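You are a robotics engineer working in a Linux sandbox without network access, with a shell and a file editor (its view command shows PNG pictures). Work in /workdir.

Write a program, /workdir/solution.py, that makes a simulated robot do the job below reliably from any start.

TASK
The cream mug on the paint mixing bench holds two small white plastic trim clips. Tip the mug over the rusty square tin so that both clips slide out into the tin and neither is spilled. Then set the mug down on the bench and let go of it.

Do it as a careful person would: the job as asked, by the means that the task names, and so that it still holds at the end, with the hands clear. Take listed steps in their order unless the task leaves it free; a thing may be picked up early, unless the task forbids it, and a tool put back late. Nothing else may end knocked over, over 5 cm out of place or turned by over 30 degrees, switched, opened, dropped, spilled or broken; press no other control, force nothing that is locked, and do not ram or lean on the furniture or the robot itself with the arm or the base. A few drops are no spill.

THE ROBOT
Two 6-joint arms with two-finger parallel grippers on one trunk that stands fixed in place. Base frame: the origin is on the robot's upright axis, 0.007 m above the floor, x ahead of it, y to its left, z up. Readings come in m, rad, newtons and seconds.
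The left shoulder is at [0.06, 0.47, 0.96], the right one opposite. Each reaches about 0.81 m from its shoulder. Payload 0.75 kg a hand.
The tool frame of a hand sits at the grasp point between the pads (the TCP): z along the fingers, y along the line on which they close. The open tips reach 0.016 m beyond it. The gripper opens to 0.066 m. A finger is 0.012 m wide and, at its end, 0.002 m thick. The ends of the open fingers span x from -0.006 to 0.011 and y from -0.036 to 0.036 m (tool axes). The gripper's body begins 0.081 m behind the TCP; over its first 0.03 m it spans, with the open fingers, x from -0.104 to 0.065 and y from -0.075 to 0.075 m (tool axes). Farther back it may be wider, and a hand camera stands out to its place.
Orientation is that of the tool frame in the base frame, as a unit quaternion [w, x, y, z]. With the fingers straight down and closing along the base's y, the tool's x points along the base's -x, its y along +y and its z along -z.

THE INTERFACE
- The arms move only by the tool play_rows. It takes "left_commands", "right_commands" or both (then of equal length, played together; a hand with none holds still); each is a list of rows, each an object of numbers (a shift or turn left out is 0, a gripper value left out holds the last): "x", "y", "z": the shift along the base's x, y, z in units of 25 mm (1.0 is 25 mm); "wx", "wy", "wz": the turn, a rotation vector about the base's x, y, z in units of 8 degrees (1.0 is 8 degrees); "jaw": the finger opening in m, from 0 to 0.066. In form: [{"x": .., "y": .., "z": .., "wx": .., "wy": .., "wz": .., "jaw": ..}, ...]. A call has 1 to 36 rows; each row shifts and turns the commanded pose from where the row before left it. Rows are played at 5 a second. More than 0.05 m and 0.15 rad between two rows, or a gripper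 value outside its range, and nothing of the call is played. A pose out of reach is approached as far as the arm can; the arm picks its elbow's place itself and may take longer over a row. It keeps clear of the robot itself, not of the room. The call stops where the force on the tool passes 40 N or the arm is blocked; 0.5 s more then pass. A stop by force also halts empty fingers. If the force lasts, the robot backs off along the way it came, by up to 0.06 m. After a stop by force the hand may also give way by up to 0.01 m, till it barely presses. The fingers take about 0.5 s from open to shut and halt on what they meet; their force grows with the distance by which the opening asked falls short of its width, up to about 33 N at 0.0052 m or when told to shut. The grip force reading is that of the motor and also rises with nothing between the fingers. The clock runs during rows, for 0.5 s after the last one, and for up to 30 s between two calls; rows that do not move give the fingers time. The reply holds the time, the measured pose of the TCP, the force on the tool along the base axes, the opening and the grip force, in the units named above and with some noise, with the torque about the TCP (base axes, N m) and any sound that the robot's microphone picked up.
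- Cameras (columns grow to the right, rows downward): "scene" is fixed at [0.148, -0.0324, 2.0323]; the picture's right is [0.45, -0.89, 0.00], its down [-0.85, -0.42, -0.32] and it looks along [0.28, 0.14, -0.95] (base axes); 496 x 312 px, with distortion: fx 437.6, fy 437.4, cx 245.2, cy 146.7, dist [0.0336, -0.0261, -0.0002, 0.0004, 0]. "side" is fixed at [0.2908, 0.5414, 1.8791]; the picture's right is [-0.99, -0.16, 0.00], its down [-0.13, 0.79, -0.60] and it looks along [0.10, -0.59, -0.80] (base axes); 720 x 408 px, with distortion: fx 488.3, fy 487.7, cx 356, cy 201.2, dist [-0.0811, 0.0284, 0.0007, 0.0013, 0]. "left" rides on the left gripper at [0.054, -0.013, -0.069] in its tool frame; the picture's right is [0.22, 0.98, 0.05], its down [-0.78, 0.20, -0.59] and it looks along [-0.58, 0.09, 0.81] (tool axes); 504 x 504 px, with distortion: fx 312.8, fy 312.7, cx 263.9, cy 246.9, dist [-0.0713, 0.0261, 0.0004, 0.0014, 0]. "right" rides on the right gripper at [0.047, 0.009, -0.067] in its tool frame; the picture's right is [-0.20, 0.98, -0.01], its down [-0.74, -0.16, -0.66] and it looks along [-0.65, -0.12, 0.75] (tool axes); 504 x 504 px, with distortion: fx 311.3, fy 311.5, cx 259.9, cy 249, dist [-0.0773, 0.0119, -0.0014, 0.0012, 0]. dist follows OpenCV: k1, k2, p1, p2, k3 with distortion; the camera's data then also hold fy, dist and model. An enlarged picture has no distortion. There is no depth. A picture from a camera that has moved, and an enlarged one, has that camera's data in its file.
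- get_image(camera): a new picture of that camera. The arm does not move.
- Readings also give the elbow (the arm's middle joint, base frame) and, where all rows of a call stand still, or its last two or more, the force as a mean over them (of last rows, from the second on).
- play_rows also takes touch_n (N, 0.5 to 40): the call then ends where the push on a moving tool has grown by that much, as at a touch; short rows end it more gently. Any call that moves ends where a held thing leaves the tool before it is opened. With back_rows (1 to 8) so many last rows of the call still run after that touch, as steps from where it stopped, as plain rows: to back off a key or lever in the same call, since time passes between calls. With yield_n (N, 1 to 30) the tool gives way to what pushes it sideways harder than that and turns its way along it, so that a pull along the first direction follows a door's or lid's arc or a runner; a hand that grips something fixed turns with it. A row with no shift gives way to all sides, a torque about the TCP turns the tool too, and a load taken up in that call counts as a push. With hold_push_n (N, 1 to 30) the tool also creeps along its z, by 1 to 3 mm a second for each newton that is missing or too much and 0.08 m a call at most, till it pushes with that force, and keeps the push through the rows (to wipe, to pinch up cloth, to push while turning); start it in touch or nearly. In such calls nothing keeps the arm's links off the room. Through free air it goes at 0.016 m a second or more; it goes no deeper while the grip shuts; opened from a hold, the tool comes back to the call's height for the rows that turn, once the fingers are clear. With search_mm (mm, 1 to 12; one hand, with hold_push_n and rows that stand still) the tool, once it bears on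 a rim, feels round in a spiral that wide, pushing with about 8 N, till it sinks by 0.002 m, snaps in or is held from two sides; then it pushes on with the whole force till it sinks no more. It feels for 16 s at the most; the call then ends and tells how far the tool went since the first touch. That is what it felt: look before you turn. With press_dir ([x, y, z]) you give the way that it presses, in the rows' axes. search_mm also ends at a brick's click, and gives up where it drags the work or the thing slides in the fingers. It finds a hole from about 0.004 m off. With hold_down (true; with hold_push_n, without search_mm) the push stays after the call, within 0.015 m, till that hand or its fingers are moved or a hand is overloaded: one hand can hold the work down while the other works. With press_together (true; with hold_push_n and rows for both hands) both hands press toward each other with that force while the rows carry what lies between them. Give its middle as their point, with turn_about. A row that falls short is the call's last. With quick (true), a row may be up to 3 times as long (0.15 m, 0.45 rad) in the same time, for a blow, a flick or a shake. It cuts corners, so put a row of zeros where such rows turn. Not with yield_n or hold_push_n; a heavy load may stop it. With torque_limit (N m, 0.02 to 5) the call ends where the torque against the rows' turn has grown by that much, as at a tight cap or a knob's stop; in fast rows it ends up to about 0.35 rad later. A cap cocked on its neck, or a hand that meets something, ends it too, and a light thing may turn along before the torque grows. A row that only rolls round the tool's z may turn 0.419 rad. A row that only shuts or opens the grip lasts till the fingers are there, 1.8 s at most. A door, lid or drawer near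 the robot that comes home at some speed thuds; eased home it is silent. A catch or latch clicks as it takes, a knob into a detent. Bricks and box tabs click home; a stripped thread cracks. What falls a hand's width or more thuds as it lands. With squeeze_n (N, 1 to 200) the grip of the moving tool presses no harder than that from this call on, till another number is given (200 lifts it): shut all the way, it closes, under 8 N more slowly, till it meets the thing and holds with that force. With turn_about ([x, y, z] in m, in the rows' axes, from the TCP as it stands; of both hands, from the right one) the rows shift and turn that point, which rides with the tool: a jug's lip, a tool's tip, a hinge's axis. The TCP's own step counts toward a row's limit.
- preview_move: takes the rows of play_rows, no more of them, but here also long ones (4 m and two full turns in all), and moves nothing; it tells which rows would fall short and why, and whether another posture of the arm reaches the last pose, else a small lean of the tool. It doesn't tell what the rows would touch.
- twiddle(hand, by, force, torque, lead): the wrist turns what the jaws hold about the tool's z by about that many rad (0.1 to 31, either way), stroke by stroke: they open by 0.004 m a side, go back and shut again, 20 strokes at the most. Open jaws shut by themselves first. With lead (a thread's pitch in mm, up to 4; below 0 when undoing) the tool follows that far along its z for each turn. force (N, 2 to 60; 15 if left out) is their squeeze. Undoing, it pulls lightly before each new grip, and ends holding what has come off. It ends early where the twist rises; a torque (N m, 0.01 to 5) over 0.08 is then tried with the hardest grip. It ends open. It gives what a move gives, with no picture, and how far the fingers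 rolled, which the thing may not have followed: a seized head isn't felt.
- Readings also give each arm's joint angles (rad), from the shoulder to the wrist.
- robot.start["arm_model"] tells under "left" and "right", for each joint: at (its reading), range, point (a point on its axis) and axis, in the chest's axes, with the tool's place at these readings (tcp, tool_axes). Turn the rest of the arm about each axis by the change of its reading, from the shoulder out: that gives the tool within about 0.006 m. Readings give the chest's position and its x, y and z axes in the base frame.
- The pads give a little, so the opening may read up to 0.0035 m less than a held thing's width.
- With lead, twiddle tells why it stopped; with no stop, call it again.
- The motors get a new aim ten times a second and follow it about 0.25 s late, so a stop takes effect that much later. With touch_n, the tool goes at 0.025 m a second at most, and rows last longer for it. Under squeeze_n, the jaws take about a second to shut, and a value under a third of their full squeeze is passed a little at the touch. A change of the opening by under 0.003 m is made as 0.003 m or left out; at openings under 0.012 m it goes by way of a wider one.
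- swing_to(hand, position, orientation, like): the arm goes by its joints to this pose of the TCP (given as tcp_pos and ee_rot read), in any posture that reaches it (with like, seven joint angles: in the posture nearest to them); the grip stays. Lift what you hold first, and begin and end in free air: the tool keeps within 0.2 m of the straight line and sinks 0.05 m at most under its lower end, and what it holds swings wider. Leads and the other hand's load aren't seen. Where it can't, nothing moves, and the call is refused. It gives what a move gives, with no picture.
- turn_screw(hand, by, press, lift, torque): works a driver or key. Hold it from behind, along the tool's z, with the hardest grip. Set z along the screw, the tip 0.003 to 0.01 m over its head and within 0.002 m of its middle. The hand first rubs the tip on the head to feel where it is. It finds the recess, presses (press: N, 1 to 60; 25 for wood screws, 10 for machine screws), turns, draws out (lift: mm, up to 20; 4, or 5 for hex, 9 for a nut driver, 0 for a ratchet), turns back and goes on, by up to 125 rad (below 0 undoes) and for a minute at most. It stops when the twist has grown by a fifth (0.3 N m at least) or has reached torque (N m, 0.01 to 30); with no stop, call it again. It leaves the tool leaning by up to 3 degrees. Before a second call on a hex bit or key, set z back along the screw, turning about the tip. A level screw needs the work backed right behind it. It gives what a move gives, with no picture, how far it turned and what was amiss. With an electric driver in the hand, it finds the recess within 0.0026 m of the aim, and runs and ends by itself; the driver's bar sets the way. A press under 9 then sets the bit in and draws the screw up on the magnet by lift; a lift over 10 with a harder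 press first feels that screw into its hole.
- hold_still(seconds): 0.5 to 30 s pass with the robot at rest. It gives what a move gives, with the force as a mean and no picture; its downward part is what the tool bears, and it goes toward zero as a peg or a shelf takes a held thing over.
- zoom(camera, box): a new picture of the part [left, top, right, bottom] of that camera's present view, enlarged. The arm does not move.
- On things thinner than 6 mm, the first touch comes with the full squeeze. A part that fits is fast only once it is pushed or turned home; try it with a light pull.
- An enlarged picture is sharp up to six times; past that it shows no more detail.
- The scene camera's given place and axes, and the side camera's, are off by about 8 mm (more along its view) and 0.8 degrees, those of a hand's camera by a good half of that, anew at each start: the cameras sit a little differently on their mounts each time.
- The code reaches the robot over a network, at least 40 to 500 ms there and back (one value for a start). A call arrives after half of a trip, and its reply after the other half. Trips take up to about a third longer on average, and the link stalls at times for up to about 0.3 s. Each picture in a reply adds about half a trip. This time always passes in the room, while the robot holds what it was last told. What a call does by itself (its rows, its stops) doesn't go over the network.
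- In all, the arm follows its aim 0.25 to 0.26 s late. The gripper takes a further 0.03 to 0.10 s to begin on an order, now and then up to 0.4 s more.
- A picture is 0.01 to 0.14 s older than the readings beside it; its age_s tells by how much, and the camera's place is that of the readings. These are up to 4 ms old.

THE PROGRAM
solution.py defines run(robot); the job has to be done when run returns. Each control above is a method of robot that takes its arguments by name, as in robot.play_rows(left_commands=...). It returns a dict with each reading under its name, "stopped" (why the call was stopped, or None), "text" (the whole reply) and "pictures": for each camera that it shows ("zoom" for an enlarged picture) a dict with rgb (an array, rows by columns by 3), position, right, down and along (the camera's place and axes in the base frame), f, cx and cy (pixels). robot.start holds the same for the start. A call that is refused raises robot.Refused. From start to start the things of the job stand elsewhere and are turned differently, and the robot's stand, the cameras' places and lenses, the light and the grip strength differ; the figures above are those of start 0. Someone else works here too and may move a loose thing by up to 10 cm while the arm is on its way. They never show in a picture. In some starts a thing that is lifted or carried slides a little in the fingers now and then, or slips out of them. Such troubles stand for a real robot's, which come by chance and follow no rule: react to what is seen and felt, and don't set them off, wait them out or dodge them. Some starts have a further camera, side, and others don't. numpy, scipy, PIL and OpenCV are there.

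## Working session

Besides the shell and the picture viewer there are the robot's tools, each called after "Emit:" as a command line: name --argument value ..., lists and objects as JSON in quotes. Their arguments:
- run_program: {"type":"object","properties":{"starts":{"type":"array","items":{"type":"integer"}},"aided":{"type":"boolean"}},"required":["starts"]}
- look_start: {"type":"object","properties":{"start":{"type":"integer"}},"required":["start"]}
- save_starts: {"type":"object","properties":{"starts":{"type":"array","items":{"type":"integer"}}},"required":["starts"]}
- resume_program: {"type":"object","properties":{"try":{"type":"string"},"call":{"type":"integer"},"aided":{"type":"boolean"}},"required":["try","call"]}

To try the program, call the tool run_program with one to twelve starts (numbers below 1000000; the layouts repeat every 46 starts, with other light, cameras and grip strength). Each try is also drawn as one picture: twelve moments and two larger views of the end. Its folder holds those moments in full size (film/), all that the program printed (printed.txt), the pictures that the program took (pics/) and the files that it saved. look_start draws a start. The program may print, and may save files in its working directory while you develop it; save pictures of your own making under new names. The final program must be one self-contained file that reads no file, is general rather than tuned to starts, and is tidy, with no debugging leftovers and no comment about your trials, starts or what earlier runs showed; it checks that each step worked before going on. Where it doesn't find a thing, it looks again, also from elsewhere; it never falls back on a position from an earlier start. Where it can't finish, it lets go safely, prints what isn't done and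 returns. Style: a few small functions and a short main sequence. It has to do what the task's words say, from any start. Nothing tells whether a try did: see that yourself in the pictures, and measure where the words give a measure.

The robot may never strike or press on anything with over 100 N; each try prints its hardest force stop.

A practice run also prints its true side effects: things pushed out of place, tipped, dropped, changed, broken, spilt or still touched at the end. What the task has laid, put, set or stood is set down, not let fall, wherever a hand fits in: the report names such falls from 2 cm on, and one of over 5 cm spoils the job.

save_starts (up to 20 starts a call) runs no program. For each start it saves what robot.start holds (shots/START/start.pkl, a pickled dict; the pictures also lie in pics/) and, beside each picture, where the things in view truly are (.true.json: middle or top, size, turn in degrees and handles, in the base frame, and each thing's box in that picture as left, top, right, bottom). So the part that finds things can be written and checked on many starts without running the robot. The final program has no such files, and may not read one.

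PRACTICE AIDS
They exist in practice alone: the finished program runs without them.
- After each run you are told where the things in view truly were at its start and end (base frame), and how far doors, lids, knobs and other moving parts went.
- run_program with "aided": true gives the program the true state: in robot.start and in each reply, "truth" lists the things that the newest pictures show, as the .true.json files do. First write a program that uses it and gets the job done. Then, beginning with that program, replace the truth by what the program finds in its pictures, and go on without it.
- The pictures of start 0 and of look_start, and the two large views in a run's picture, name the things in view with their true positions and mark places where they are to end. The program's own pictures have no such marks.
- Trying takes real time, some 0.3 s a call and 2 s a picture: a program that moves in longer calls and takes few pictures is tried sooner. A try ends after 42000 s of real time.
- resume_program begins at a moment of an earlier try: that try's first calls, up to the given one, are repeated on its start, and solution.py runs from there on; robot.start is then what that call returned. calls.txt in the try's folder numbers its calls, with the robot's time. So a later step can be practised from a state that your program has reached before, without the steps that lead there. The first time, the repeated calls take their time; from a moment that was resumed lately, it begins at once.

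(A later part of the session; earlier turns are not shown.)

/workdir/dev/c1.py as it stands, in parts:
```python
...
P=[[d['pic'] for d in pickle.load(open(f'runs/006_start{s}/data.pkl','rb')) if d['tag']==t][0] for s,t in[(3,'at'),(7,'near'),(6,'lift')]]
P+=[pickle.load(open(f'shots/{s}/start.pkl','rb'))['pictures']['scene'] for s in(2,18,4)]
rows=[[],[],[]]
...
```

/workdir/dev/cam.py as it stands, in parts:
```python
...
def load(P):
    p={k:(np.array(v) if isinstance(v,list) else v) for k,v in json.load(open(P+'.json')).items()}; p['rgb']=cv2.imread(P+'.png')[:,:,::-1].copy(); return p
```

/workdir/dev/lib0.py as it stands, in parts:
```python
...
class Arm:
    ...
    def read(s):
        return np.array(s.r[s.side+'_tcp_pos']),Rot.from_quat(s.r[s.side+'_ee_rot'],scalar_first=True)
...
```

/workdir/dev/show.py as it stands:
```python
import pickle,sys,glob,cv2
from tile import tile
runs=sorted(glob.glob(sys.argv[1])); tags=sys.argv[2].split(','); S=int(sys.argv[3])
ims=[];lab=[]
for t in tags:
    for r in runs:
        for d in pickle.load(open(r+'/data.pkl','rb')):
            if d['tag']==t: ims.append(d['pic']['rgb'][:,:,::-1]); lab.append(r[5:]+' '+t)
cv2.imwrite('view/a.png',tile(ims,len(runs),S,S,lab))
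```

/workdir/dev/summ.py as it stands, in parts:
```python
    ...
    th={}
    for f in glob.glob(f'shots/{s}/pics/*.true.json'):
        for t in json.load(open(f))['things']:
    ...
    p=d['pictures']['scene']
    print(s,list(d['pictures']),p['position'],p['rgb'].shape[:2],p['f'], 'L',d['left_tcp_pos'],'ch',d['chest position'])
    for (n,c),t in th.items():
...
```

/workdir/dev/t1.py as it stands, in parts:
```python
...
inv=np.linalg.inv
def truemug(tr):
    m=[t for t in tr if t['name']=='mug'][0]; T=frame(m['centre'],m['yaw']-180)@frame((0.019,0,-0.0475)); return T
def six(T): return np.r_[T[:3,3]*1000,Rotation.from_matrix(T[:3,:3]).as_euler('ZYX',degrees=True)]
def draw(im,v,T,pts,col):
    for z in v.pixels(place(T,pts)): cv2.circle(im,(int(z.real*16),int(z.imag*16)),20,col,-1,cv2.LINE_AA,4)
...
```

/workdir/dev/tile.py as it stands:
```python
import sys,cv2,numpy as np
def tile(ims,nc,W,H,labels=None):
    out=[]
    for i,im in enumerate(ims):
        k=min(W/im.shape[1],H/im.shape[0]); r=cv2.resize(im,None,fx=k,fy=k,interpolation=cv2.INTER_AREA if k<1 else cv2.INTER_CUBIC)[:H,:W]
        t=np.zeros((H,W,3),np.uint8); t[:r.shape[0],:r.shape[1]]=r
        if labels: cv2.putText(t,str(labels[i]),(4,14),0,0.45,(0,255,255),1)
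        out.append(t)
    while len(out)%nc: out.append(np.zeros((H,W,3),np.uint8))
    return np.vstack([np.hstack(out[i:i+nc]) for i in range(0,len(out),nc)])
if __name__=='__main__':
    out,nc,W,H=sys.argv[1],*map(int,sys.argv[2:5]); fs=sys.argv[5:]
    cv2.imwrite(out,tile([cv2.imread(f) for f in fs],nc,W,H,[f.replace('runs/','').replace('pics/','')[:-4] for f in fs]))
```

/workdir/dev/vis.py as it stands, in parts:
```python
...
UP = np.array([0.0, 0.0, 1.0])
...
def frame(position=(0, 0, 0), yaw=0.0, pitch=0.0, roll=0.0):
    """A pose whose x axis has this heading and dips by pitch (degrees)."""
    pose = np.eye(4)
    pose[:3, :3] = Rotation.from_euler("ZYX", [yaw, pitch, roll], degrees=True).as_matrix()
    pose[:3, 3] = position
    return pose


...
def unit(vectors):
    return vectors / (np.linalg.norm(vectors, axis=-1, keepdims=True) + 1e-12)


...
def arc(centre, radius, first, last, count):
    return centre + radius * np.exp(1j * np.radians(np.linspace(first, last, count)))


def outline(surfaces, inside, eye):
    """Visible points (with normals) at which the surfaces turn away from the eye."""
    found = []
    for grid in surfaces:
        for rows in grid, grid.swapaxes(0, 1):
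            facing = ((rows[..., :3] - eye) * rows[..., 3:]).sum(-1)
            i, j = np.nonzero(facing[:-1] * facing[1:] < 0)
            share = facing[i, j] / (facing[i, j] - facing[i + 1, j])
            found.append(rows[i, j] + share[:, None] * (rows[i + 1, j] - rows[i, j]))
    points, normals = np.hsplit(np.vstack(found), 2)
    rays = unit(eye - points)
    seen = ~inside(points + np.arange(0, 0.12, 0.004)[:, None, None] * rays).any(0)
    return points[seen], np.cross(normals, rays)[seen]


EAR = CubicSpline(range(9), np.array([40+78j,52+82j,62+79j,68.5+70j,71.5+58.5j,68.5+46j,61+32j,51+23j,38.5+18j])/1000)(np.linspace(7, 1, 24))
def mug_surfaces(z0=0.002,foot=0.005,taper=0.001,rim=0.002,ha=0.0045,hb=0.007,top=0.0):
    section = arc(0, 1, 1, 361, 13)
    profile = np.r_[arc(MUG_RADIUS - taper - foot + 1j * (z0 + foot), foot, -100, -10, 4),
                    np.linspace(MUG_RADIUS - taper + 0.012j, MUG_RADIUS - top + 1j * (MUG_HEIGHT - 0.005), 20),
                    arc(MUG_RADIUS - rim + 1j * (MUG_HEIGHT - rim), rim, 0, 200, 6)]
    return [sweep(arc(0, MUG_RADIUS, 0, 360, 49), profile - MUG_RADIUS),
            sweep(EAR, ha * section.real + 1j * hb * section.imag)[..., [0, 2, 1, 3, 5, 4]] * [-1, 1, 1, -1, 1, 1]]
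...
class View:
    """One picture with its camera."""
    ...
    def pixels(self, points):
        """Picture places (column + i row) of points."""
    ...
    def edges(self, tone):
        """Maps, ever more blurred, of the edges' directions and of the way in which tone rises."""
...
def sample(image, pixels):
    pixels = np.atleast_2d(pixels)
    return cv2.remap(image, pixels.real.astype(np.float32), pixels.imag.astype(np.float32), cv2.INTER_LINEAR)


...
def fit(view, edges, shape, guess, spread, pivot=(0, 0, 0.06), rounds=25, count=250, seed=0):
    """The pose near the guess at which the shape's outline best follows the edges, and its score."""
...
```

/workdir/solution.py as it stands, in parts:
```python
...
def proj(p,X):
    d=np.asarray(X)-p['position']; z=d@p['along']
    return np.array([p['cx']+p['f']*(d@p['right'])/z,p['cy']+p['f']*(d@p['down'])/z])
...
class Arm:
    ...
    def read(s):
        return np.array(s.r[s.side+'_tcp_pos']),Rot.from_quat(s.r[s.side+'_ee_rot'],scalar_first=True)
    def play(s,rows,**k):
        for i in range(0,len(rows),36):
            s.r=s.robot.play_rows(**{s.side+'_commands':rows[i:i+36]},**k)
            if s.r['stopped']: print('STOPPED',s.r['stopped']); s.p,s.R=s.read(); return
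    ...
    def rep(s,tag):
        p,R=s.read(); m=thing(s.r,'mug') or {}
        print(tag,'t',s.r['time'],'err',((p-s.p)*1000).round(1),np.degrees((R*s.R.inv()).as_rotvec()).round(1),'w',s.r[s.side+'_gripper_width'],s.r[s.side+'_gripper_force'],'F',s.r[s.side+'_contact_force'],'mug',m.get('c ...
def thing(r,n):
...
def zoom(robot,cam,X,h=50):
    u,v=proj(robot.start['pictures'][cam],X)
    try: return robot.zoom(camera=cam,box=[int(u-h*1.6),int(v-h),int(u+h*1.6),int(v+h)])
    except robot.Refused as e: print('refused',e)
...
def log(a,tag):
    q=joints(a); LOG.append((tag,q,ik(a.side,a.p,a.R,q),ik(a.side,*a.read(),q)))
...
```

View /workdir/view/a.png

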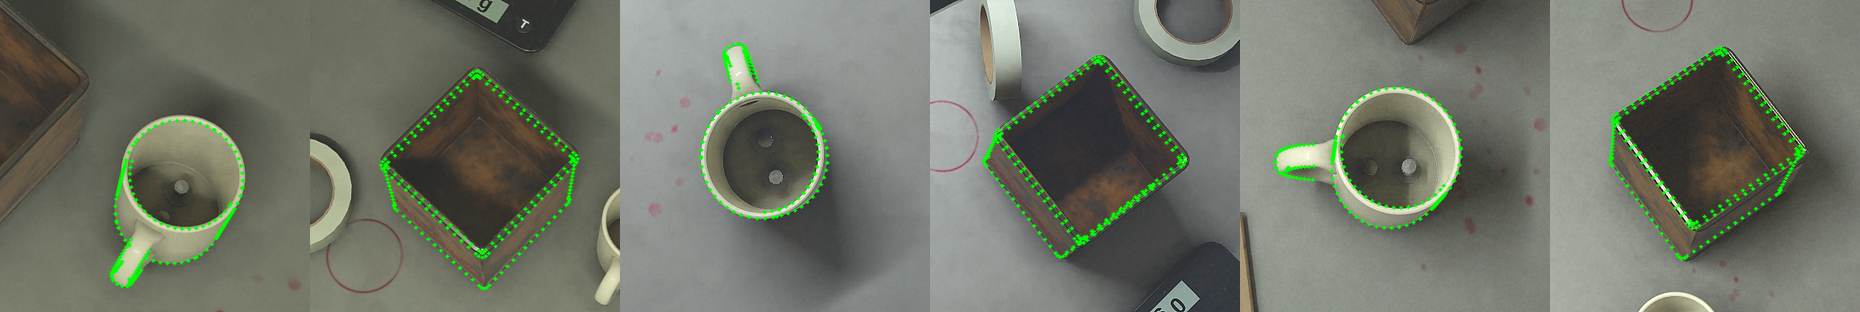

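```bash
cd /workdir; python3 - <<'E'
s=open('dev/vis.py').read()
s=s.replace("z0=0.002,foot=0.005,taper=0.001,rim=0.002,ha=0.0045,hb=0.007","z0=0.003,foot=0.0022,taper=0.0011,rim=0.0023,ha=0.004,hb=0.0068")
s=s.replace('''    rays = unit(eye - points)
''','''    rays = unit(eye - points)
    even = np.unique((rays * np.linalg.norm(eye - 0.05 * UP) // 0.004), axis=0, return_index=True)[1]
    points, normals, rays = points[even], normals[even], rays[even]
''')
s+='''

BENCH_GUESS = 0.88

def colours(view):
    """How cream and how rusty each pixel is, beside the bench's grey."""
    bench = view.pixels(np.mgrid[0.4:0.75:0.02, -0.3:0.3:0.02, BENCH_GUESS:1].reshape(3, -1).T)
    bench = bench[sample(view.free, bench)[0] > 0.99]
    warm, red, light = (image - np.median(sample(image, bench)) for image in (view.warm, view.red, view.light))
    cream = np.clip(warm / 0.06 - 0.3, 0, 1) * (warm < 0.35) * (red < 0.02 + 0.5 * warm) * (red < 0.13)
    rust = np.clip(warm / 0.25, 0, 1) * (red > 0.35 * warm) * (red < 0.85 * warm) * (light < 0)
    return cream, 0.7 * rust + 0.3 * np.clip(-light / 0.4, 0, 1)


def likely_places(view, colour, radius, height, count=3):
    """Places on the bench at which a thing of this colour and size may stand."""
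    spots = np.mgrid[0.2:0.86:0.01, -0.5:0.6:0.01, BENCH_GUESS:1].reshape(3, -1).T
    def ring(size, level):
        circle = arc(0, size, 0, 330, 12)
        return sample(colour.astype(np.float32), view.pixels(spots[:, None] + np.c_[circle.real, circle.imag, [level] * 12])).mean(1)
    merit = (ring(0.8 * radius, height) + ring(0.4 * radius, 0.7 * height) + ring(0.8 * radius, 0.3 * height)) / 3 - 0.7 * ring(2 * radius, height / 2)
    for _ in range(count):
        best = merit.argmax()
        if merit[best] > 0.15:
            yield spots[best], merit[best]
        merit[np.linalg.norm(spots - spots[best], axis=1) < 2 * radius] = 0
'''
open('dev/vis.py','w').write(s)
E
cat > dev/t4.py <<'E'
from t1 import *
import os,json
def truth(s):
    return [t for f in glob.glob(f'shots/{s}/pics/*.true.json') for t in json.load(open(f))['things']]
for s in sorted(map(int,os.listdir('shots'))):
    d=pickle.load(open(f'shots/{s}/start.pkl','rb')); tr=truth(s)
    v=View(d['pictures'][sys.argv[1]]); cream,rust=colours(v); line=f'{s} '
    for col,R,H,sh,tone,yaws in((cream,.039,.095,mug_outline,v.warm,(0,90,180,270)),(rust,.062,.125,tin_outline,-v.light/3,(0,45))):
        e=v.edges(tone)
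        if tr:
            t=[t for t in tr if 'rusty' in t['name']][0]
            g=truemug(tr) if sh is mug_outline else frame(t['centre']-0.0625*UP,t['yaw'])
        for p,m in likely_places(v,col,R,H):
            M,sc=max((fit(v,e,sh,frame(p,y),[.01,.01,0,0,0,yaws[1]/3],rounds=8,count=100) for y in yaws),key=lambda f:f[1])
            x=six(inv(g)@M); per=360 if sh is mug_outline else 90
            ok=np.hypot(*x[:2])<50
            line+=f"{'*' if ok else ''}{m:.2f}/{sc:.2f}"+(f"({np.hypot(*x[:2]):.0f},{(x[3]+per/2)%per-per/2:.0f}) " if ok else ' ')
        line+='| '
    print(line)
E
time python3 dev/t4.py scene
```

```text
0 *0.96/0.47(26,-0) 0.39/0.29 0.39/0.32 | *0.65/0.44(27,-1) 0.23/0.18 0.16/0.12 | 
1 *0.81/0.44(22,0) 0.42/0.32 0.40/0.18 | *0.69/0.45(25,0) 0.43/0.18 0.21/0.32 | 
2 *0.98/0.47(7,1) 0.40/0.32 0.37/0.15 | *0.49/0.43(10,-1) 0.23/0.14 0.21/0.17 | 
3 *1.00/0.53(15,-1) 0.46/0.30 0.42/0.26 | *0.62/0.48(13,-0) 0.47/0.17 0.29/0.15 | 
4 0.96/0.46 0.62/0.23 0.53/0.23 | 0.51/0.41 0.29/0.05 0.24/0.16 | 
5 *0.92/0.38(15,-2) 0.45/0.27 0.42/0.24 | *0.77/0.46(18,-0) 0.25/0.18 0.24/0.15 | 
6 *0.89/0.39(14,-1) 0.48/0.29 0.40/0.33 | *0.48/0.37(14,-1) 0.24/0.22 0.20/0.18 | 
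7 *0.91/0.43(5,-2) 0.65/0.25 0.47/0.30 | *0.78/0.33(11,1) 0.26/0.19 0.23/0.17 | 
8 *0.90/0.45(14,4) 0.44/0.30 0.44/0.18 | *0.71/0.43(8,-0) 0.40/0.15 0.25/0.25 | 
9 *0.98/0.49(10,1) 0.49/0.27 0.49/0.32 | *0.69/0.42(13,-2) 0.24/0.18 0.20/0.15 | 
10 *0.95/0.50(8,0) 0.42/0.28 0.41/0.19 | *0.68/0.38(11,0) 0.26/0.15 0.18/0.10 | 
11 *0.95/0.55(21,-1) 0.59/0.20 0.57/0.24 | *0.61/0.39(25,-0) 0.31/0.09 0.23/0.14 | 
12 *0.87/0.47(3,-1) 0.58/0.25 0.48/0.15 | 0.57/0.21 0.33/0.15 0.22/0.07 | 
13 *0.92/0.47(2,-4) 0.56/0.22 0.40/0.13 | *0.62/0.50(2,-1) 0.43/0.14 0.22/0.08 | 
14 *0.94/0.43(21,-3) 0.54/0.22 0.52/0.20 | *0.50/0.50(24,-1) 0.22/0.16 0.21/0.14 | 
15 *0.98/0.53(15,-1) 0.67/0.23 0.52/0.25 | *0.61/0.58(14,-2) *0.35/0.22(38,0) 0.25/0.14 | 
16 *0.97/0.44(4,2) 0.71/0.14 0.44/0.16 | *0.58/0.40(4,-1) 0.28/0.13 0.24/0.12 | 
17 *0.90/0.41(7,1) 0.54/0.17 0.47/0.10 | *0.66/0.47(3,-1) 0.35/0.21 0.27/0.19 | 
18 *0.85/0.43(33,-0) 0.63/0.30 0.41/0.25 | *0.67/0.55(33,-0) 0.48/0.22 0.38/0.19 | 
19 *0.94/0.39(16,-3) 0.50/0.17 0.45/0.18 | *0.73/0.37(19,-0) 0.25/0.09 0.20/0.09 | 
46 *0.97/0.36(16,2) 0.48/0.12 0.40/0.28 | *0.63/0.55(17,-1) 0.24/0.17 0.22/0.23 | 
47 *0.94/0.48(21,-2) 0.62/0.26 0.57/0.21 | *0.49/0.40(28,-1) 0.24/0.11 0.24/0.13 | 
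48 *0.99/0.45(13,3) 0.54/0.18 0.43/0.19 | *0.51/0.39(12,-1) 0.30/0.13 0.24/0.09 | 
49 *1.00/0.48(15,-1) 0.59/0.27 0.49/0.22 | *0.66/0.39(16,0) 0.23/0.20 0.22/0.20 | 
50 0.93/0.43 0.57/0.21 0.50/0.18 | 0.48/0.44 *0.26/0.16(14,12) 0.24/0.14 | 
51 *0.93/0.49(6,-2) 0.61/0.18 0.58/0.20 | *0.73/0.45(5,-1) 0.22/0.11 0.21/0.15 | 
52 *0.99/0.52(17,-0) 0.77/0.17 0.60/0.20 | *0.61/0.45(15,1) 0.49/0.25 0.26/0.12 | 
53 *0.97/0.53(10,-1) 0.62/0.21 0.60/0.26 | *0.61/0.37(11,1) 0.23/0.14 0.22/0.14 | 
54 *0.97/0.48(9,1) 0.46/0.33 0.40/0.20 | *0.67/0.39(9,1) 0.23/0.16 0.23/0.18 | 
55 *0.90/0.41(17,3) 0.44/0.31 0.40/0.23 | *0.79/0.44(16,-1) 0.25/0.22 0.19/0.07 | 
460056 *0.96/0.45(17,-1) 0.52/0.18 0.41/0.34 | *0.69/0.43(16,-1) 0.29/0.24 0.18/0.07 | 
460057 0.43/0.22 0.27/0.36 0.26/0.23 | 0.15/0.21 | 
460058 *0.90/0.37(29,4) 0.66/0.21 0.38/0.22 | *0.60/0.39(28,-0) 0.23/0.20 0.23/0.18 | 
460059 *0.80/0.45(27,2) 0.55/0.19 0.47/0.25 | *0.64/0.55(23,-0) 0.28/0.13 0.27/0.20 | 
460060 *0.94/0.36(7,176) 0.56/0.31 0.53/0.24 | *0.86/0.40(8,-1) 0.23/0.20 0.22/0.16 | 
920061 *0.99/0.52(20,2) 0.48/0.18 0.44/0.31 | *0.64/0.42(17,-0) 0.24/0.19 0.21/0.13 | 
920062 *0.98/0.43(12,2) 0.64/0.22 0.46/0.13 | *0.57/0.44(19,-0) 0.29/0.14 0.24/0.32 | 
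920063 *0.85/0.37(16,2) 0.42/0.16 0.41/0.27 | *0.65/0.47(11,-1) 0.32/0.19 0.22/0.07 | 
920064 *0.93/0.39(4,-0) 0.58/0.26 0.50/0.24 | *0.89/0.46(5,-1) 0.24/0.14 0.23/0.16 | 
920065 *0.84/0.34(19,3) 0.31/0.24 0.29/0.24 | *0.57/0.43(17,1) 0.22/0.27 0.20/0.14 | 
real	0m16.250s
user	0m16.156s
sys	0m0.216s
```

```bash
cd /workdir; cat > dev/t5.py <<'E'
from t1 import *
import json
ims=[]
for s in sys.argv[1:]:
    d=pickle.load(open(f'shots/{s}/start.pkl','rb')); v=View(d['pictures']['scene'])
    tr=[t for f in glob.glob(f'shots/{s}/pics/*.true.json') for t in json.load(open(f))['things']]
    im=v.picture['rgb'][:,:,::-1].copy(); t=[t for t in tr if 'rusty' in t['name']][0]
    for g,sh in((truemug(tr),mug_outline),(frame(t['centre']-0.0625*UP,t['yaw']),tin_outline)): draw(im,v,g,sh((inv(g)@v.pose)[:3,3])[0][::4],(0,255,0))
    ims+=[im]+[cv2.cvtColor((c*255).astype(np.uint8),cv2.COLOR_GRAY2BGR) for c in colours(v)]
cv2.imwrite('view/a.png',tile(ims,3,496,312))
E
python3 dev/t5.py 12 460057
```

```text
(no output)
```

View /workdir/view/a.png

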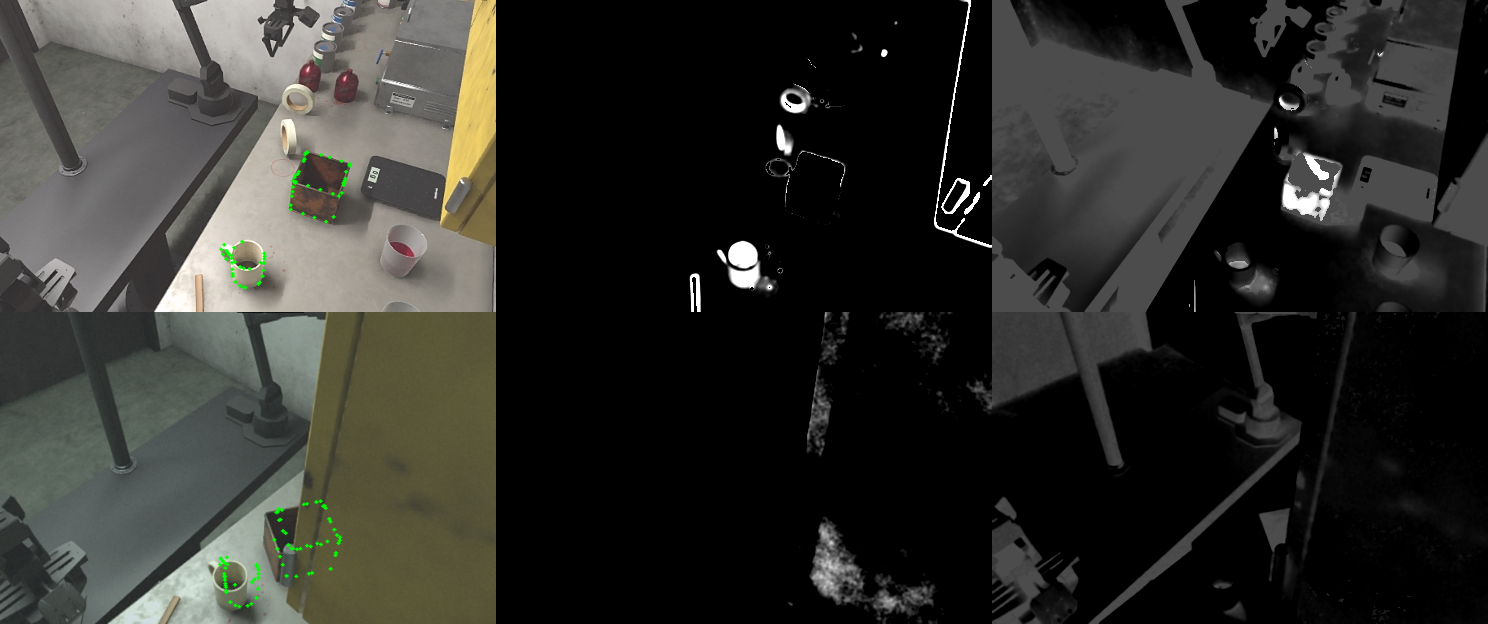

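```bash
cd /workdir; python3 dev/show.py 'runs/006_start[02357]' r85,z0,z150 330
```

```text
(no output)
```

View /workdir/view/a.png

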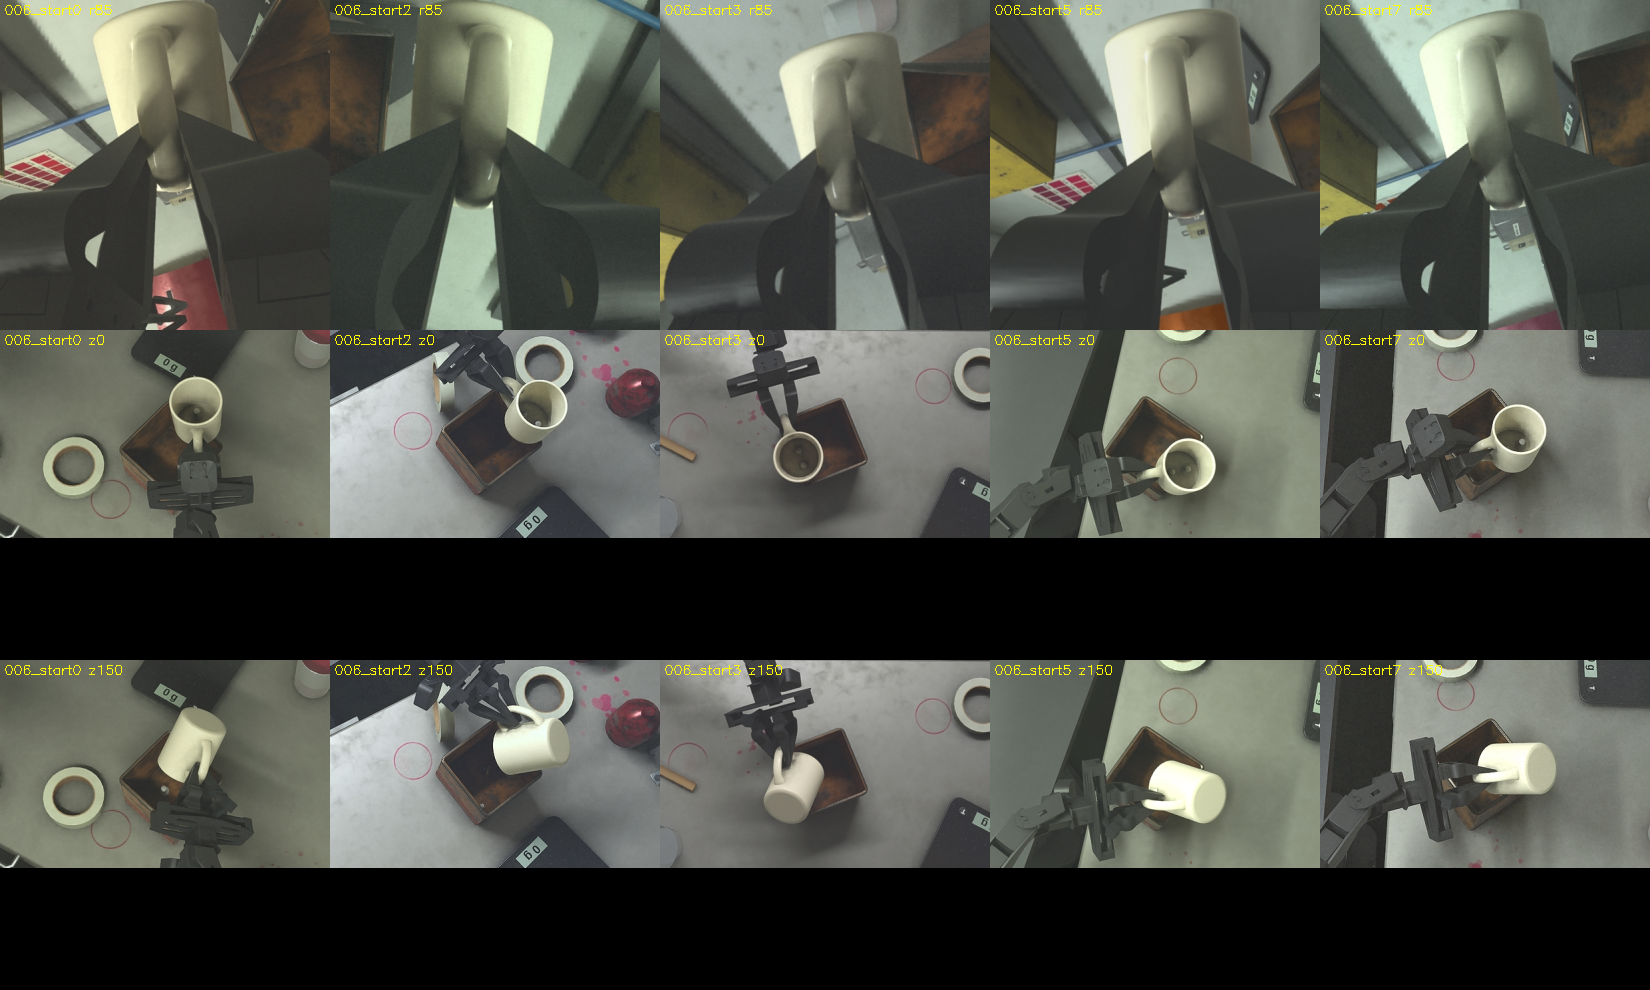

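```bash
cd /workdir; cat > dev/main.py <<'E'
"""Tip the two trim clips out of the cream mug into the rusty tin, then set the mug down.

Poses are 4 x 4 matrices. The frame of the mug and that of the tin sit in the middle of the foot
with z up; the mug's handle is on its -x side. A hand's frame sits at the TCP with x along the
fingers, y along their closing line and the hand camera on its -z side.
"""
from collections import namedtuple

import cv2
import numpy as np
from numpy.linalg import inv, norm
from scipy.interpolate import CubicSpline
from scipy.spatial.transform import Rotation

UP = np.array([0.0, 0.0, 1.0])
MUG_RADIUS, MUG_HEIGHT = 0.039, 0.095
TIN_HALF, TIN_HEIGHT = 0.062, 0.125
SEARCH_LEVEL = 0.88     # level on which pictures are searched; the hand camera measures the bench
CARRY_HEIGHT = 0.165    # of the mug's foot over the bench
BLURS = np.array([0.6, 1.5, 3, 6, 12])


class Trouble(Exception):
    """A step did not work."""


# ---------------------------------------------------------------- geometry

def frame(position=(0, 0, 0), yaw=0.0, pitch=0.0, roll=0.0):
    """A pose whose x axis has the heading yaw and dips by pitch (degrees)."""
    pose = np.eye(4)
    pose[:3, :3] = Rotation.from_euler("ZYX", [yaw, pitch, roll], degrees=True).as_matrix()
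    pose[:3, 3] = position
    return pose


def place(poses, points):
    return points @ np.swapaxes(poses[..., :3, :3], -1, -2) + poses[..., None, :3, 3]


def unit(vectors):
    return vectors / (norm(vectors, axis=-1, keepdims=True) + 1e-12)


def heading(vector):
    return np.degrees(np.arctan2(vector[1], vector[0]))


def gap(start, goal):
    """Shift (m) and turn (rotation vector, degrees) that lead from one pose to another."""
    turn = Rotation.from_matrix(goal[:3, :3] @ start[:3, :3].T).as_rotvec(degrees=True)
    return goal[:3, 3] - start[:3, 3], turn


def along(poses, count=5):
    """Poses on the straight ways from each given pose to the next."""
    shares = np.linspace(0, 1, count)[:, None]
    parts = np.repeat(np.array(poses[:-1])[:, None], count, 1)
    for part, goal in zip(parts, poses[1:]):
        shift, turn = gap(part[0], goal)
        part[:, :3, :3] = Rotation.from_rotvec(shares * turn, degrees=True).as_matrix() @ part[:, :3, :3]
        part[:, :3, 3] += shares * shift
    return parts.reshape(-1, 4, 4)


# ---------------------------------------------------------------- shapes

def arc(centre, radius, first, last, count):
    return centre + radius * np.exp(1j * np.radians(np.linspace(first, last, count)))


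def ring(radius, height, count=24):
    circle = arc(0, radius, 0, 360, count + 1)[1:]
    return np.c_[circle.real, circle.imag, np.full(count, height)]


def sweep(path, profile):
    """Grid of points and normals of a profile drawn along a level path (both complex)."""
    outward = -1j * np.gradient(path)
    flat = path[:, None] + (outward / abs(outward))[:, None] * profile.real
    points = np.dstack(np.broadcast_arrays(flat.real, flat.imag, profile.imag))
    return np.dstack([points, unit(np.cross(*np.gradient(points, axis=(0, 1))))])


def outline(surfaces, inside, eye):
    """Evenly spread points, with tangents, of the outline that surfaces show to an eye."""
    found = []
    for grid in surfaces:
        for rows in grid, grid.swapaxes(0, 1):
            facing = ((rows[..., :3] - eye) * rows[..., 3:]).sum(-1)
            i, j = np.nonzero(facing[:-1] * facing[1:] < 0)
            share = facing[i, j] / (facing[i, j] - facing[i + 1, j])
            found.append(rows[i, j] + share[:, None] * (rows[i + 1, j] - rows[i, j]))
    points, normals = np.hsplit(np.vstack(found), 2)
    rays = unit(eye - points)
    keep = np.unique(rays * norm(eye - 0.05 * UP) // 0.004, axis=0, return_index=True)[1]
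    keep = keep[~inside(points[keep] + np.arange(0, 0.12, 0.004)[:, None, None] * rays[keep]).any(0)]
    return points[keep], np.cross(normals, rays)[keep]


HANDLE = CubicSpline(range(9), [38.5 + 18j, 51 + 23j, 61 + 32j, 68.5 + 46j, 71.5 + 58.5j,
                                68.5 + 70j, 62 + 79j, 52 + 82j, 40 + 78j])(np.linspace(1, 7, 24)) / 1000
MUG_WALL = np.r_[arc(-3.3 + 5.2j, 2.2, -100, -10, 4), np.linspace(-1.1 + 12j, 90j, 20),
                 arc(-2.3 + 92.7j, 2.3, 0, 200, 6)] / 1000
HANDLE_SECTION = arc(0, 0.0054, 1, 361, 13) - arc(0, 0.0014, -1, -361, 13)
MUG_SURFACES = [sweep(arc(0, MUG_RADIUS, 0, 360, 49), MUG_WALL),
                sweep(HANDLE, HANDLE_SECTION)[..., [0, 2, 1, 3, 5, 4]] * [-1, 1, 1, -1, 1, 1]]
TIN_PLAN = np.outer([1, 1j, -1, -1j], np.r_[np.linspace(60 - 54j, 60 + 54j, 20), arc(57 + 57j, 3, 0, 90, 3)])
TIN_SURFACES = [sweep(TIN_PLAN.ravel() / 1000, profile / 1000) for profile in
                (np.r_[arc(-1 + 2j, 2, -100, 0, 4), np.linspace(5j, 118j, 16)], arc(123j, 2, -60, 240, 8))]


def in_mug(points):
    x, y, z = np.moveaxis(points, -1, 0)
    inside = (np.hypot(x, y) < MUG_RADIUS - 0.0025) & (abs(z - MUG_HEIGHT / 2) < MUG_HEIGHT / 2 - 0.004)
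    near = (abs(y) < 0.004) & (x < -MUG_RADIUS)
    inside[near] = abs((1j * z - x)[near, None] - HANDLE).min(1) < 0.003
    return inside


def in_tin(points):
    return (abs(points - TIN_HEIGHT / 2 * UP) < TIN_HALF - 0.004).all(-1)


def finger_corners(opening):
    """Corners of both fingers' outlines as the hand camera sees them, in the hand's frame."""
    one = np.array([[-35, 5, 20.7], [16.7, 0, 2.3], [16.7, 0, -7.6], [16.7, 2.2, -7.6], [-15, 15.7, -14]]) / 1000
    one[:, 1] += opening / 2
    return one[::-1] * [1, -1, 1], one


def finger_outline(opening):
    lines = [np.linspace(a, b, int(norm(b - a) / 0.0016))[1:-1] for corners in finger_corners(opening)
             for a, b in zip(corners, corners[1:]) if norm(b - a) > 0.008]
    return np.vstack(lines), unit(np.vstack([np.gradient(line, axis=0) for line in lines]))


# tone: a picture that is higher on the thing than round it; period: the turn after which it looks the same
Thing = namedtuple("Thing", "name radius height period least_score outline tone colour")
MUG = Thing("mug", MUG_RADIUS, MUG_HEIGHT, 360, 0.36, lambda eye: outline(MUG_SURFACES, in_mug, eye),
            lambda view: view.warm, lambda view: view.cream())
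TIN = Thing("tin", TIN_HALF, TIN_HEIGHT, 90, 0.25, lambda eye: outline(TIN_SURFACES, in_tin, eye),
            lambda view: -view.light / 3, lambda view: view.rust())


# ---------------------------------------------------------------- pictures

def sample(image, pixels):
    pixels = np.atleast_2d(pixels).astype(np.complex64)
    return cv2.remap(image, pixels.real.copy(), pixels.imag.copy(), cv2.INTER_LINEAR)


def slope(image):
    return (cv2.Scharr(image, -1, 1, 0) + 1j * cv2.Scharr(image, -1, 0, 1)) / 32


def level_grid(near, far, right, left, step):
    return np.mgrid[near:far:step, right:left:step, 0:1].reshape(3, -1).T + SEARCH_LEVEL * UP


class View:
    """One picture with its camera. Places in it are complex: column + i row."""

    def __init__(self, picture):
        self.picture = picture
        self.pose = np.eye(4)
        self.pose[:3] = np.column_stack([picture[key] for key in ("right", "down", "along", "position")])
        rgb = np.asarray(picture["rgb"], np.float32)
        red, green, blue = np.moveaxis(np.log(cv2.GaussianBlur(rgb, (0, 0), 1.1) + 12), 2, 0)
        self.warm, self.red = red - blue, red - green
        self.light = np.log(cv2.GaussianBlur(rgb.mean(2), (0, 0), 0.8) + 25)
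        self.free = np.ones_like(self.light)

    def pixels(self, points):
        lens = self.picture
        k1, k2, p1, p2, k3 = lens.get("dist", np.zeros(5))
        local = (points - self.pose[:3, 3]) @ self.pose[:3, :3]
        flat = (local[..., 0] + 1j * local[..., 1]) / np.maximum(local[..., 2], 0.005)
        r2 = np.minimum(abs(flat) ** 2, 2)
        flat = flat * (1 + r2 * (k1 + r2 * (k2 + r2 * k3)) + 2 * (p2 * flat.real + p1 * flat.imag))
        flat = flat + r2 * complex(p2, p1)
        return lens["cx"] + lens["f"] * flat.real + 1j * (lens["cy"] + lens.get("fy", lens["f"]) * flat.imag)

    def region(self, corners):
        """Mask of a polygon given in space."""
        pixels = self.pixels(corners)
        polygon = np.c_[pixels.real, pixels.imag].astype(np.int32)
        return cv2.fillPoly(np.zeros_like(self.light), [polygon], 1)

    def hide_fingers(self, hand, opening):
        for corners in finger_corners(opening):
            corners[[0, -1]] += 0.5 * (corners[[0, -1]] - corners[[1, -2]])
            self.free *= 1 - cv2.dilate(self.region(place(hand, corners)), np.ones((9, 9)))

    def against_bench(self):
        """Warmth, redness and lightness, each less that of the bench's grey."""
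        grey = self.free * (abs(self.warm) < 0.4)
        bench = self.pixels(level_grid(0.35, 0.75, -0.35, 0.35, 0.02))
        values = sample(np.dstack([self.warm, self.red, self.light, grey]), bench)[0]
        values = values[values[:, 3] >= values[:, 3].max() - 0.01]
        warm, red, light, _ = np.median(values[values[:, 2] >= np.percentile(values[:, 2], 30)], 0)
        return self.warm - warm, self.red - red, self.light - light

    def cream(self):
        warm, red, _ = self.against_bench()
        return np.clip(warm / 0.06 - 0.3, 0, 1) * (warm < 0.35) * (red < np.minimum(0.02 + warm / 2, 0.13))

    def rust(self):
        warm, red, light = self.against_bench()
        brown = np.clip(warm / 0.2, 0, 1) * (red > 0.35 * warm) * (red < 0.1 + 0.7 * warm) * (light < 0)
        return 0.7 * brown + 0.3 * np.clip(-light / 0.4, 0, 1)

    def edges(self, tone):
        """Ever more blurred maps of the edges' directions and of the way in which the tone rises."""
        def crest(field, floor):
            return self.free * field / (cv2.dilate(abs(field), np.ones((3, 3))) + floor ** 2)

        rise = slope(tone)
        lines = crest(slope(self.light) ** 2 + slope(2.5 * self.warm) ** 2, 0.02)
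        steps = crest(rise * abs(rise), 0.012)
        maps = np.dstack([0.65 * lines.real, 0.65 * lines.imag, 0.35 * steps.real, 0.35 * steps.imag])
        return [cv2.GaussianBlur(maps, (0, 0), blur) * np.float32(np.hypot(1, blur)) for blur in BLURS]

    def agreement(self, edges, poses, points, tangents):
        """For each pose, how well each point of an outline lies on an edge."""
        pixels = self.pixels(place(poses, points))
        inward = 1j * (self.pixels(place(poses, points + 1e-4 * tangents)) - pixels)
        inward /= abs(inward) + 1e-12
        wanted = np.stack([(inward ** 2).real, (inward ** 2).imag, inward.real, inward.imag], -1)
        return (sample(edges, pixels) * wanted).sum(-1)


def search(view, edges, shape, guess, spread, pivot, seed, rounds):
    """One narrowing random search for the pose at which an outline follows the edges: (score, pose)."""
    def posed(steps):
        change = np.tile(np.eye(4), (len(steps), 1, 1))
        change[:, :3, :3] = Rotation.from_rotvec(steps[:, 3:] * spread[3:], degrees=True).as_matrix()
        change[:, :3, 3] = steps[:, :3] * spread[:3] / 1000 + pivot - change[:, :3, :3] @ pivot
        return guess @ change

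    random = np.random.default_rng(seed)
    mean, scatter = np.zeros(6), np.eye(6)
    for count in [600] * 2 + [200] * rounds:
        steps = np.vstack([mean, random.multivariate_normal(mean, scatter, count)])
        poses = posed(steps)
        points, tangents = shape((inv(poses[0]) @ view.pose)[:3, 3])
        if len(points) < 10:
            return 0.0, guess
        stray = np.median(view.pixels(place(poses[:30], points)).std(0))
        scores = view.agreement(edges[abs(BLURS - stray / 4).argmin()], poses, points, tangents).mean(1)
        best = steps[np.argsort(0.003 * (steps ** 2).sum(1) - scores)[:20]]
        scatter = 0.35 * scatter + 0.65 * (best - mean).T @ (best - mean) / len(best)
        mean = best.mean(0)
    pose = posed(mean[None])[0]
    in_sight = max(sample(view.free, view.pixels(place(pose, points))).sum(), len(points) / 3)
    return view.agreement(edges[0], pose, points, tangents).sum() / in_sight, pose


def fit(view, thing, guesses, spread, pivot=(0, 0, 0.06), rounds=18):
    """Best (score, pose) of a thing near the guesses. spread: mm along and degrees about its axes."""
    edges = view.edges(thing.tone(view))
    return max((search(view, edges, thing.outline, guess, np.array(spread), pivot, seed, rounds)
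                for seed, guess in enumerate(guesses)), key=lambda found: found[0])


def likely_places(view, thing):
    """Places on the bench at which a picture shows a patch of the thing's colour and size."""
    spots, colour = level_grid(0.2, 0.86, -0.5, 0.6, 0.01), np.float32(thing.colour(view) * view.free)

    def share(width, height):
        around = ring(width * thing.radius, height * thing.height, 12)
        return sample(colour, view.pixels(spots[:, None] + around)).mean(1)

    merit = (share(0.8, 1) + share(0.4, 0.7) + share(0.8, 0.3)) / 3 - 0.7 * share(2, 0.5)
    for _ in range(2):
        best = merit.argmax()
        if merit[best] > 0.3:
            yield spots[best]
        merit[norm(spots - spots[best], axis=1) < 2 * thing.radius] = 0


# ---------------------------------------------------------------- the robot

class Arm:
    """One arm with its gripper and hand camera."""

    def __init__(self, robot, side):
        self.robot, self.side, self.reply = robot, side, robot.start
        self.sign = 1 if side == "left" else -1
        self.home = self.pose
        self.mount = inv(self.pose) @ View(robot.start["pictures"][side]).pose
        self.held = None
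        model = robot.start["arm_model"][side]
        joints = np.array([model["point"][1], model["point"][3], model["point"][5], model["tcp"]])
        self.shoulder = joints[0] + robot.start["chest position"]
        self.lengths = norm(np.diff(joints, axis=0), axis=1)

    @property
    def pose(self):
        tool = frame(self.reply[self.side + "_tcp_pos"])
        tool[:3, :3] = Rotation.from_quat(np.roll(self.reply[self.side + "_ee_rot"], -1)).as_matrix()
        return tool @ frame(pitch=-90)

    @property
    def opening(self):
        return self.reply[self.side + "_gripper_width"]

    def stretch(self, poses):
        """Share of the arm's length that these poses need; infinite where the wrist cannot follow."""
        upper, fore, hand = self.lengths
        x, y, z = (poses[:, :3, 3] - hand * poses[:, :3, 0] - self.shoulder).T
        span = norm([x, y, z], axis=0)
        bend = np.arccos(np.clip((span ** 2 + fore ** 2 - upper ** 2) / (2 * span * fore), -1, 1))
        forearm = Rotation.from_euler("ZY", np.c_[np.arctan2(y, x), bend - np.arcsin(z / span)])
        twist, tilt, roll = (forearm.inv() * Rotation.from_matrix(poses[:, :3, :3])).as_euler("XYX", True).T
        if abs(np.r_[twist, roll]).max() > 166 or tilt.min() < 12 or tilt.max() > 120 or span.min() < 0.18:
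            return np.inf
        return span.max() / (upper + fore)

    def play(self, rows):
        """Play rows and tell whether they ran to their end."""
        for first in range(0, len(rows), 36):
            self.reply = self.robot.play_rows(**{self.side + "_commands": rows[first:first + 36]})
            if self.held is not None and (self.opening < 0.004 or "left the tool" in str(self.reply["stopped"])):
                raise Trouble("the mug slipped out of the fingers")
            if self.reply["stopped"]:
                return False
        return True

    def shift(self, shift, turn=np.zeros(3), pace=1.0):
        count = int(max(norm(shift) / 0.025, norm(turn) / 7) / pace) + 1
        values = np.r_[shift / 0.025, turn / 8] / count
        return self.play([dict(zip(("x", "y", "z", "wx", "wy", "wz"), values.tolist()))] * count)

    def move(self, goal, within=0.01, pace=1.0):
        """Go to a pose, making up for what the soft joints fall short."""
        stops = 0
        for _ in range(6):
            if not self.shift(*gap(self.pose, goal), pace):
                stops, pace = stops + 1, pace / 2
            shift, turn = gap(self.pose, goal)
            if norm(shift) < within and norm(turn) < 4 or stops > 2:
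                break
        if norm(shift) > within + 0.012 or norm(turn) > 10:
            raise Trouble(f"the {self.side} hand did not get to its goal")

    def jaw(self, opening):
        steps = np.linspace(self.opening, opening, 6)[1:].clip(0, 0.066)
        self.play([{"jaw": step} for step in steps.tolist()] + [{}] * 3)

    def view(self, picture=None):
        """A picture of the hand camera, new unless given, with the fingers masked."""
        view = View(picture or self.robot.get_image(camera=self.side)["pictures"][self.side])
        view.pose = self.pose @ self.mount
        view.hide_fingers(self.pose, self.opening)
        return view

    def find_own_fingers(self):
        """Correct the camera's place on the hand by where it sees the open fingers."""
        view, lines = self.view(), finger_outline(self.opening)
        view.free[:] = 1
        fingers = TIN._replace(name="fingers", outline=lambda eye: lines)
        score, hand = fit(view, fingers, [self.pose] * 3, (5, 5, 5, 0, 0, 0))
        if score > 0.45:
            self.mount = inv(hand) @ view.pose
        return score > 0.45


class Eyes:
    """Finds things with the fixed cameras and, where they fail, with the camera of an idle hand."""

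    def __init__(self, robot, arms):
        self.robot, self.arms = robot, arms
        self.fixed = [name for name in ("scene", "side") if name in robot.start["pictures"]]

    def cameras(self, spot, busy=None):
        """The cameras that may show a spot; an idle hand turns toward it when its turn comes."""
        yield from self.fixed
        for side, arm in self.arms.items():
            if arm is not busy:
                way = spot - arm.home[:3, 3]
                dip = np.degrees(np.arcsin(-unit(way)[2]))
                arm.move(frame(arm.home[:3, 3], heading(way), min(dip + 20, 90)), 0.03)
                yield side

    def view(self, camera):
        if camera in self.arms:
            return self.arms[camera].view()
        return View(self.robot.get_image(camera=camera)["pictures"][camera])

    def close_up(self, camera, whole, centre, radius):
        """An enlarged view of a ball round centre, or None if that is out of the picture."""
        middle, (rows, columns) = whole.pixels(centre), whole.light.shape
        if not (0 < middle.real < columns and 0 < middle.imag < rows):
            return None
        half = max(whole.picture["f"] * radius / norm(centre - whole.pose[:3, 3]), rows / 12)
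        box = np.clip(np.tile([middle.real, middle.imag], 2) + half * np.array([-1, -1, 1, 1]), 0, [columns, rows] * 2)
        picture = self.robot.zoom(camera=camera, box=box.astype(int).tolist())["pictures"]["zoom"]
        return self.arms[camera].view(picture) if camera in self.arms else View(picture)

    def recognise(self, camera, whole, thing):
        """The pose of a thing standing on the bench as one camera sees it, or None."""
        slack = (10, 3, 3) if camera in self.arms else (4, 0, 0)
        turns = [frame(yaw=yaw) for yaw in range(0, thing.period, 45)]
        for spot in likely_places(whole, thing):
            _, rough = fit(whole, thing, [frame(spot) @ turn for turn in turns], (18, 18, *slack, 20), rounds=6)
            view = self.close_up(camera, whole, rough[:3, 3] + thing.height / 2 * UP, thing.radius + 0.08)
            if view:
                score, pose = fit(view, thing, [rough] + [rough @ turn for turn in turns], (5, 5, *slack, 15))
                if score > thing.least_score:
                    return pose
        return None

    def find(self, things, busy=None):
        """Poses of things on the bench, all from the same camera if one shows them all."""
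        known = [None] * len(things)
        for camera in self.cameras(np.array([0.5, 0, SEARCH_LEVEL]), busy):
            whole = self.view(camera)
            seen = [self.recognise(camera, whole, thing) for thing in things]
            if all(pose is not None for pose in seen):
                return seen
            known = [new if old is None else old for old, new in zip(known, seen)]
        for thing, pose in zip(things, known):
            if pose is None:
                raise Trouble(f"no camera shows the {thing.name} standing on the bench")
        return known


# ---------------------------------------------------------------- planning

def approach(mug, skew):
    """Hand poses that lead from above to the grip, with the fingertips well inside the handle's loop."""
    bar = mug @ frame((-0.07, 0, 0), skew)
    return [bar @ frame((x, 0, z), pitch=pitch)
            for x, z, pitch in ((-0.08, 0.19, 55), (-0.05, 0.08, 28), (-0.014, 0.071, 25), (0.013, 0.062, 25))]
E
cat > dev/dbg.py <<'E'


# ---- practice logging
import pickle as _pk, time as _time, traceback as _tb
np.set_printoptions(precision=1, suppress=True, linewidth=250)
_LOG = open('log.txt', 'w'); _DATA = []
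def _say(*a): print(*a, file=_LOG, flush=True)
def _six(T): return ' '.join('%.1f' % v for v in np.r_[T[:3, 3] * 1000, Rotation.from_matrix(T[:3, :3]).as_euler('ZYX', degrees=True)])
def _thing(r, n): return next((t for t in r.get('truth', []) if t['name'] == n), None)
_fit = fit
def fit(view, thing, guesses, spread, **k):
    s, p = _fit(view, thing, guesses, spread, **k)
    who = _tb.extract_stack()[-2].name
    _say('  fit', len(_DATA), who, thing.name, '%.2f' % s, _six(p), '| off', _six(inv(guesses[0]) @ p))
    pic = dict(view.picture); pic['rgb'] = cv2.imencode('.png', np.asarray(pic['rgb']))[1]
    _DATA.append(dict(who=who, thing=thing.name, pic=pic, pose=view.pose, free=np.packbits(view.free > 0), guesses=guesses, spread=spread, k=k, score=s, found=p))
    return s, p
_play = Arm.play
def _played(self, rows):
    try: return _play(self, rows)
    finally:
        r = self.reply; m = _thing(r, 'mug')
        who = [f.name for f in _tb.extract_stack() if f.name not in ('_played', 'shift', 'move')][-1]
        _say(r['time'], self.side[0], who, len(rows), _six(self.pose), 'w %.1f/%.0f F %.0f st %.3f' % (self.opening * 1000, r[self.side + '_gripper_force'], norm(r[self.side + '_contact_force']), self.stretch(self.pose[None])),
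             (m['centre'], m['yaw'], m['tilt']) if m else '', 'STOP ' + r['stopped'][:110] if r['stopped'] else '', *[l for l in r['text'].split('\n') if 'sound' in l or 'heard' in l])
Arm.play = _played
_run = run
def run(robot):
    try: _run(robot)
    finally: _pk.dump(_DATA, open('data.pkl', 'wb'))
E
cat > dev/exp1.py <<'E'

def run(robot):
    arms={s:Arm(robot,s) for s in('left','right')}; eyes=Eyes(robot,arms); a=arms['right']
    mug,tin=eyes.find([MUG,TIN]); home=None; out=open('res.txt','w')
    a.move(approach(mug,0)[0]); a.find_own_fingers()
    s,mug=fit(a.view(),MUG,[mug]*4,(20,20,12,3,3,5))
    a.move(approach(mug,0)[1],0.005); a.find_own_fingers()
    for pitch,r,z,skew in[(25,57,62,0),(25,57,58,0),(25,57,54,0),(25,57,66,0),(25,57,62,12),(25,57,62,25),(25,57,62,-12),(25,61,62,0),(35,55,62,0),(35,55,66,0),(15,58,59,0),(25,61,66,0),(25,57,70,0)]:
        for back,tol in((0.06,0.005),(0.027,0.003),(0,0.0015),(0,0.0015)):
            s,mug=fit(a.view(),MUG,[mug]*3,(8,8,6,2,2,8))
            if s<0.4: return
            G=mug@frame((-0.07,0,0),skew)@frame((0.07-r/1000-back,0,z/1000+back*0.3),pitch=pitch)
            if back or norm(gap(a.pose,G)[0])>0.0015: a.move(G,tol,0.4)
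        if home is None: home=mug
        held=inv(a.pose)@mug; line=f'{pitch} {r} {z} {skew}: at {_six(inv(held))}'
        a.jaw(0); w=a.opening
        def chk(tag):
            nonlocal held,line
            s,m=fit(a.view(),MUG,[a.pose@held]*2,(4,3,4,3,10,8),pivot=(-0.07,0,0.065)); held=inv(a.pose)@m
            line+=f' | {tag} {s:.2f} w{a.opening*1000:.1f} '+' '.join('%.0f'%float(x) for x in _six(inv(held)).split())
        U=frame(0.1*UP)@a.pose; a.move(U,pace=0.5); chk('up'); line+=f" T{_thing(a.reply,'mug')['tilt']}"
        if _thing(a.reply,'mug')['tilt']<20:
            a.move(U@frame(roll=-70)); chk('roll'); a.move(U)
        print(line,'F',a.reply['right_gripper_force'],file=out,flush=True)
        D=home@inv(held); a.move(frame(0.03*UP)@D,0.004); a.move(frame(0.005*UP)@D,0.003,0.3); a.shift(-0.012*UP,pace=0.2)
        a.jaw(0.066); mug=a.pose@held; a.move(a.pose@frame((-0.05,0,0)))
E
cat dev/main.py dev/exp1.py dev/dbg.py > solution.py; python3 -c "import solution"; rm -f log.txt
```

```text
(no output)
```

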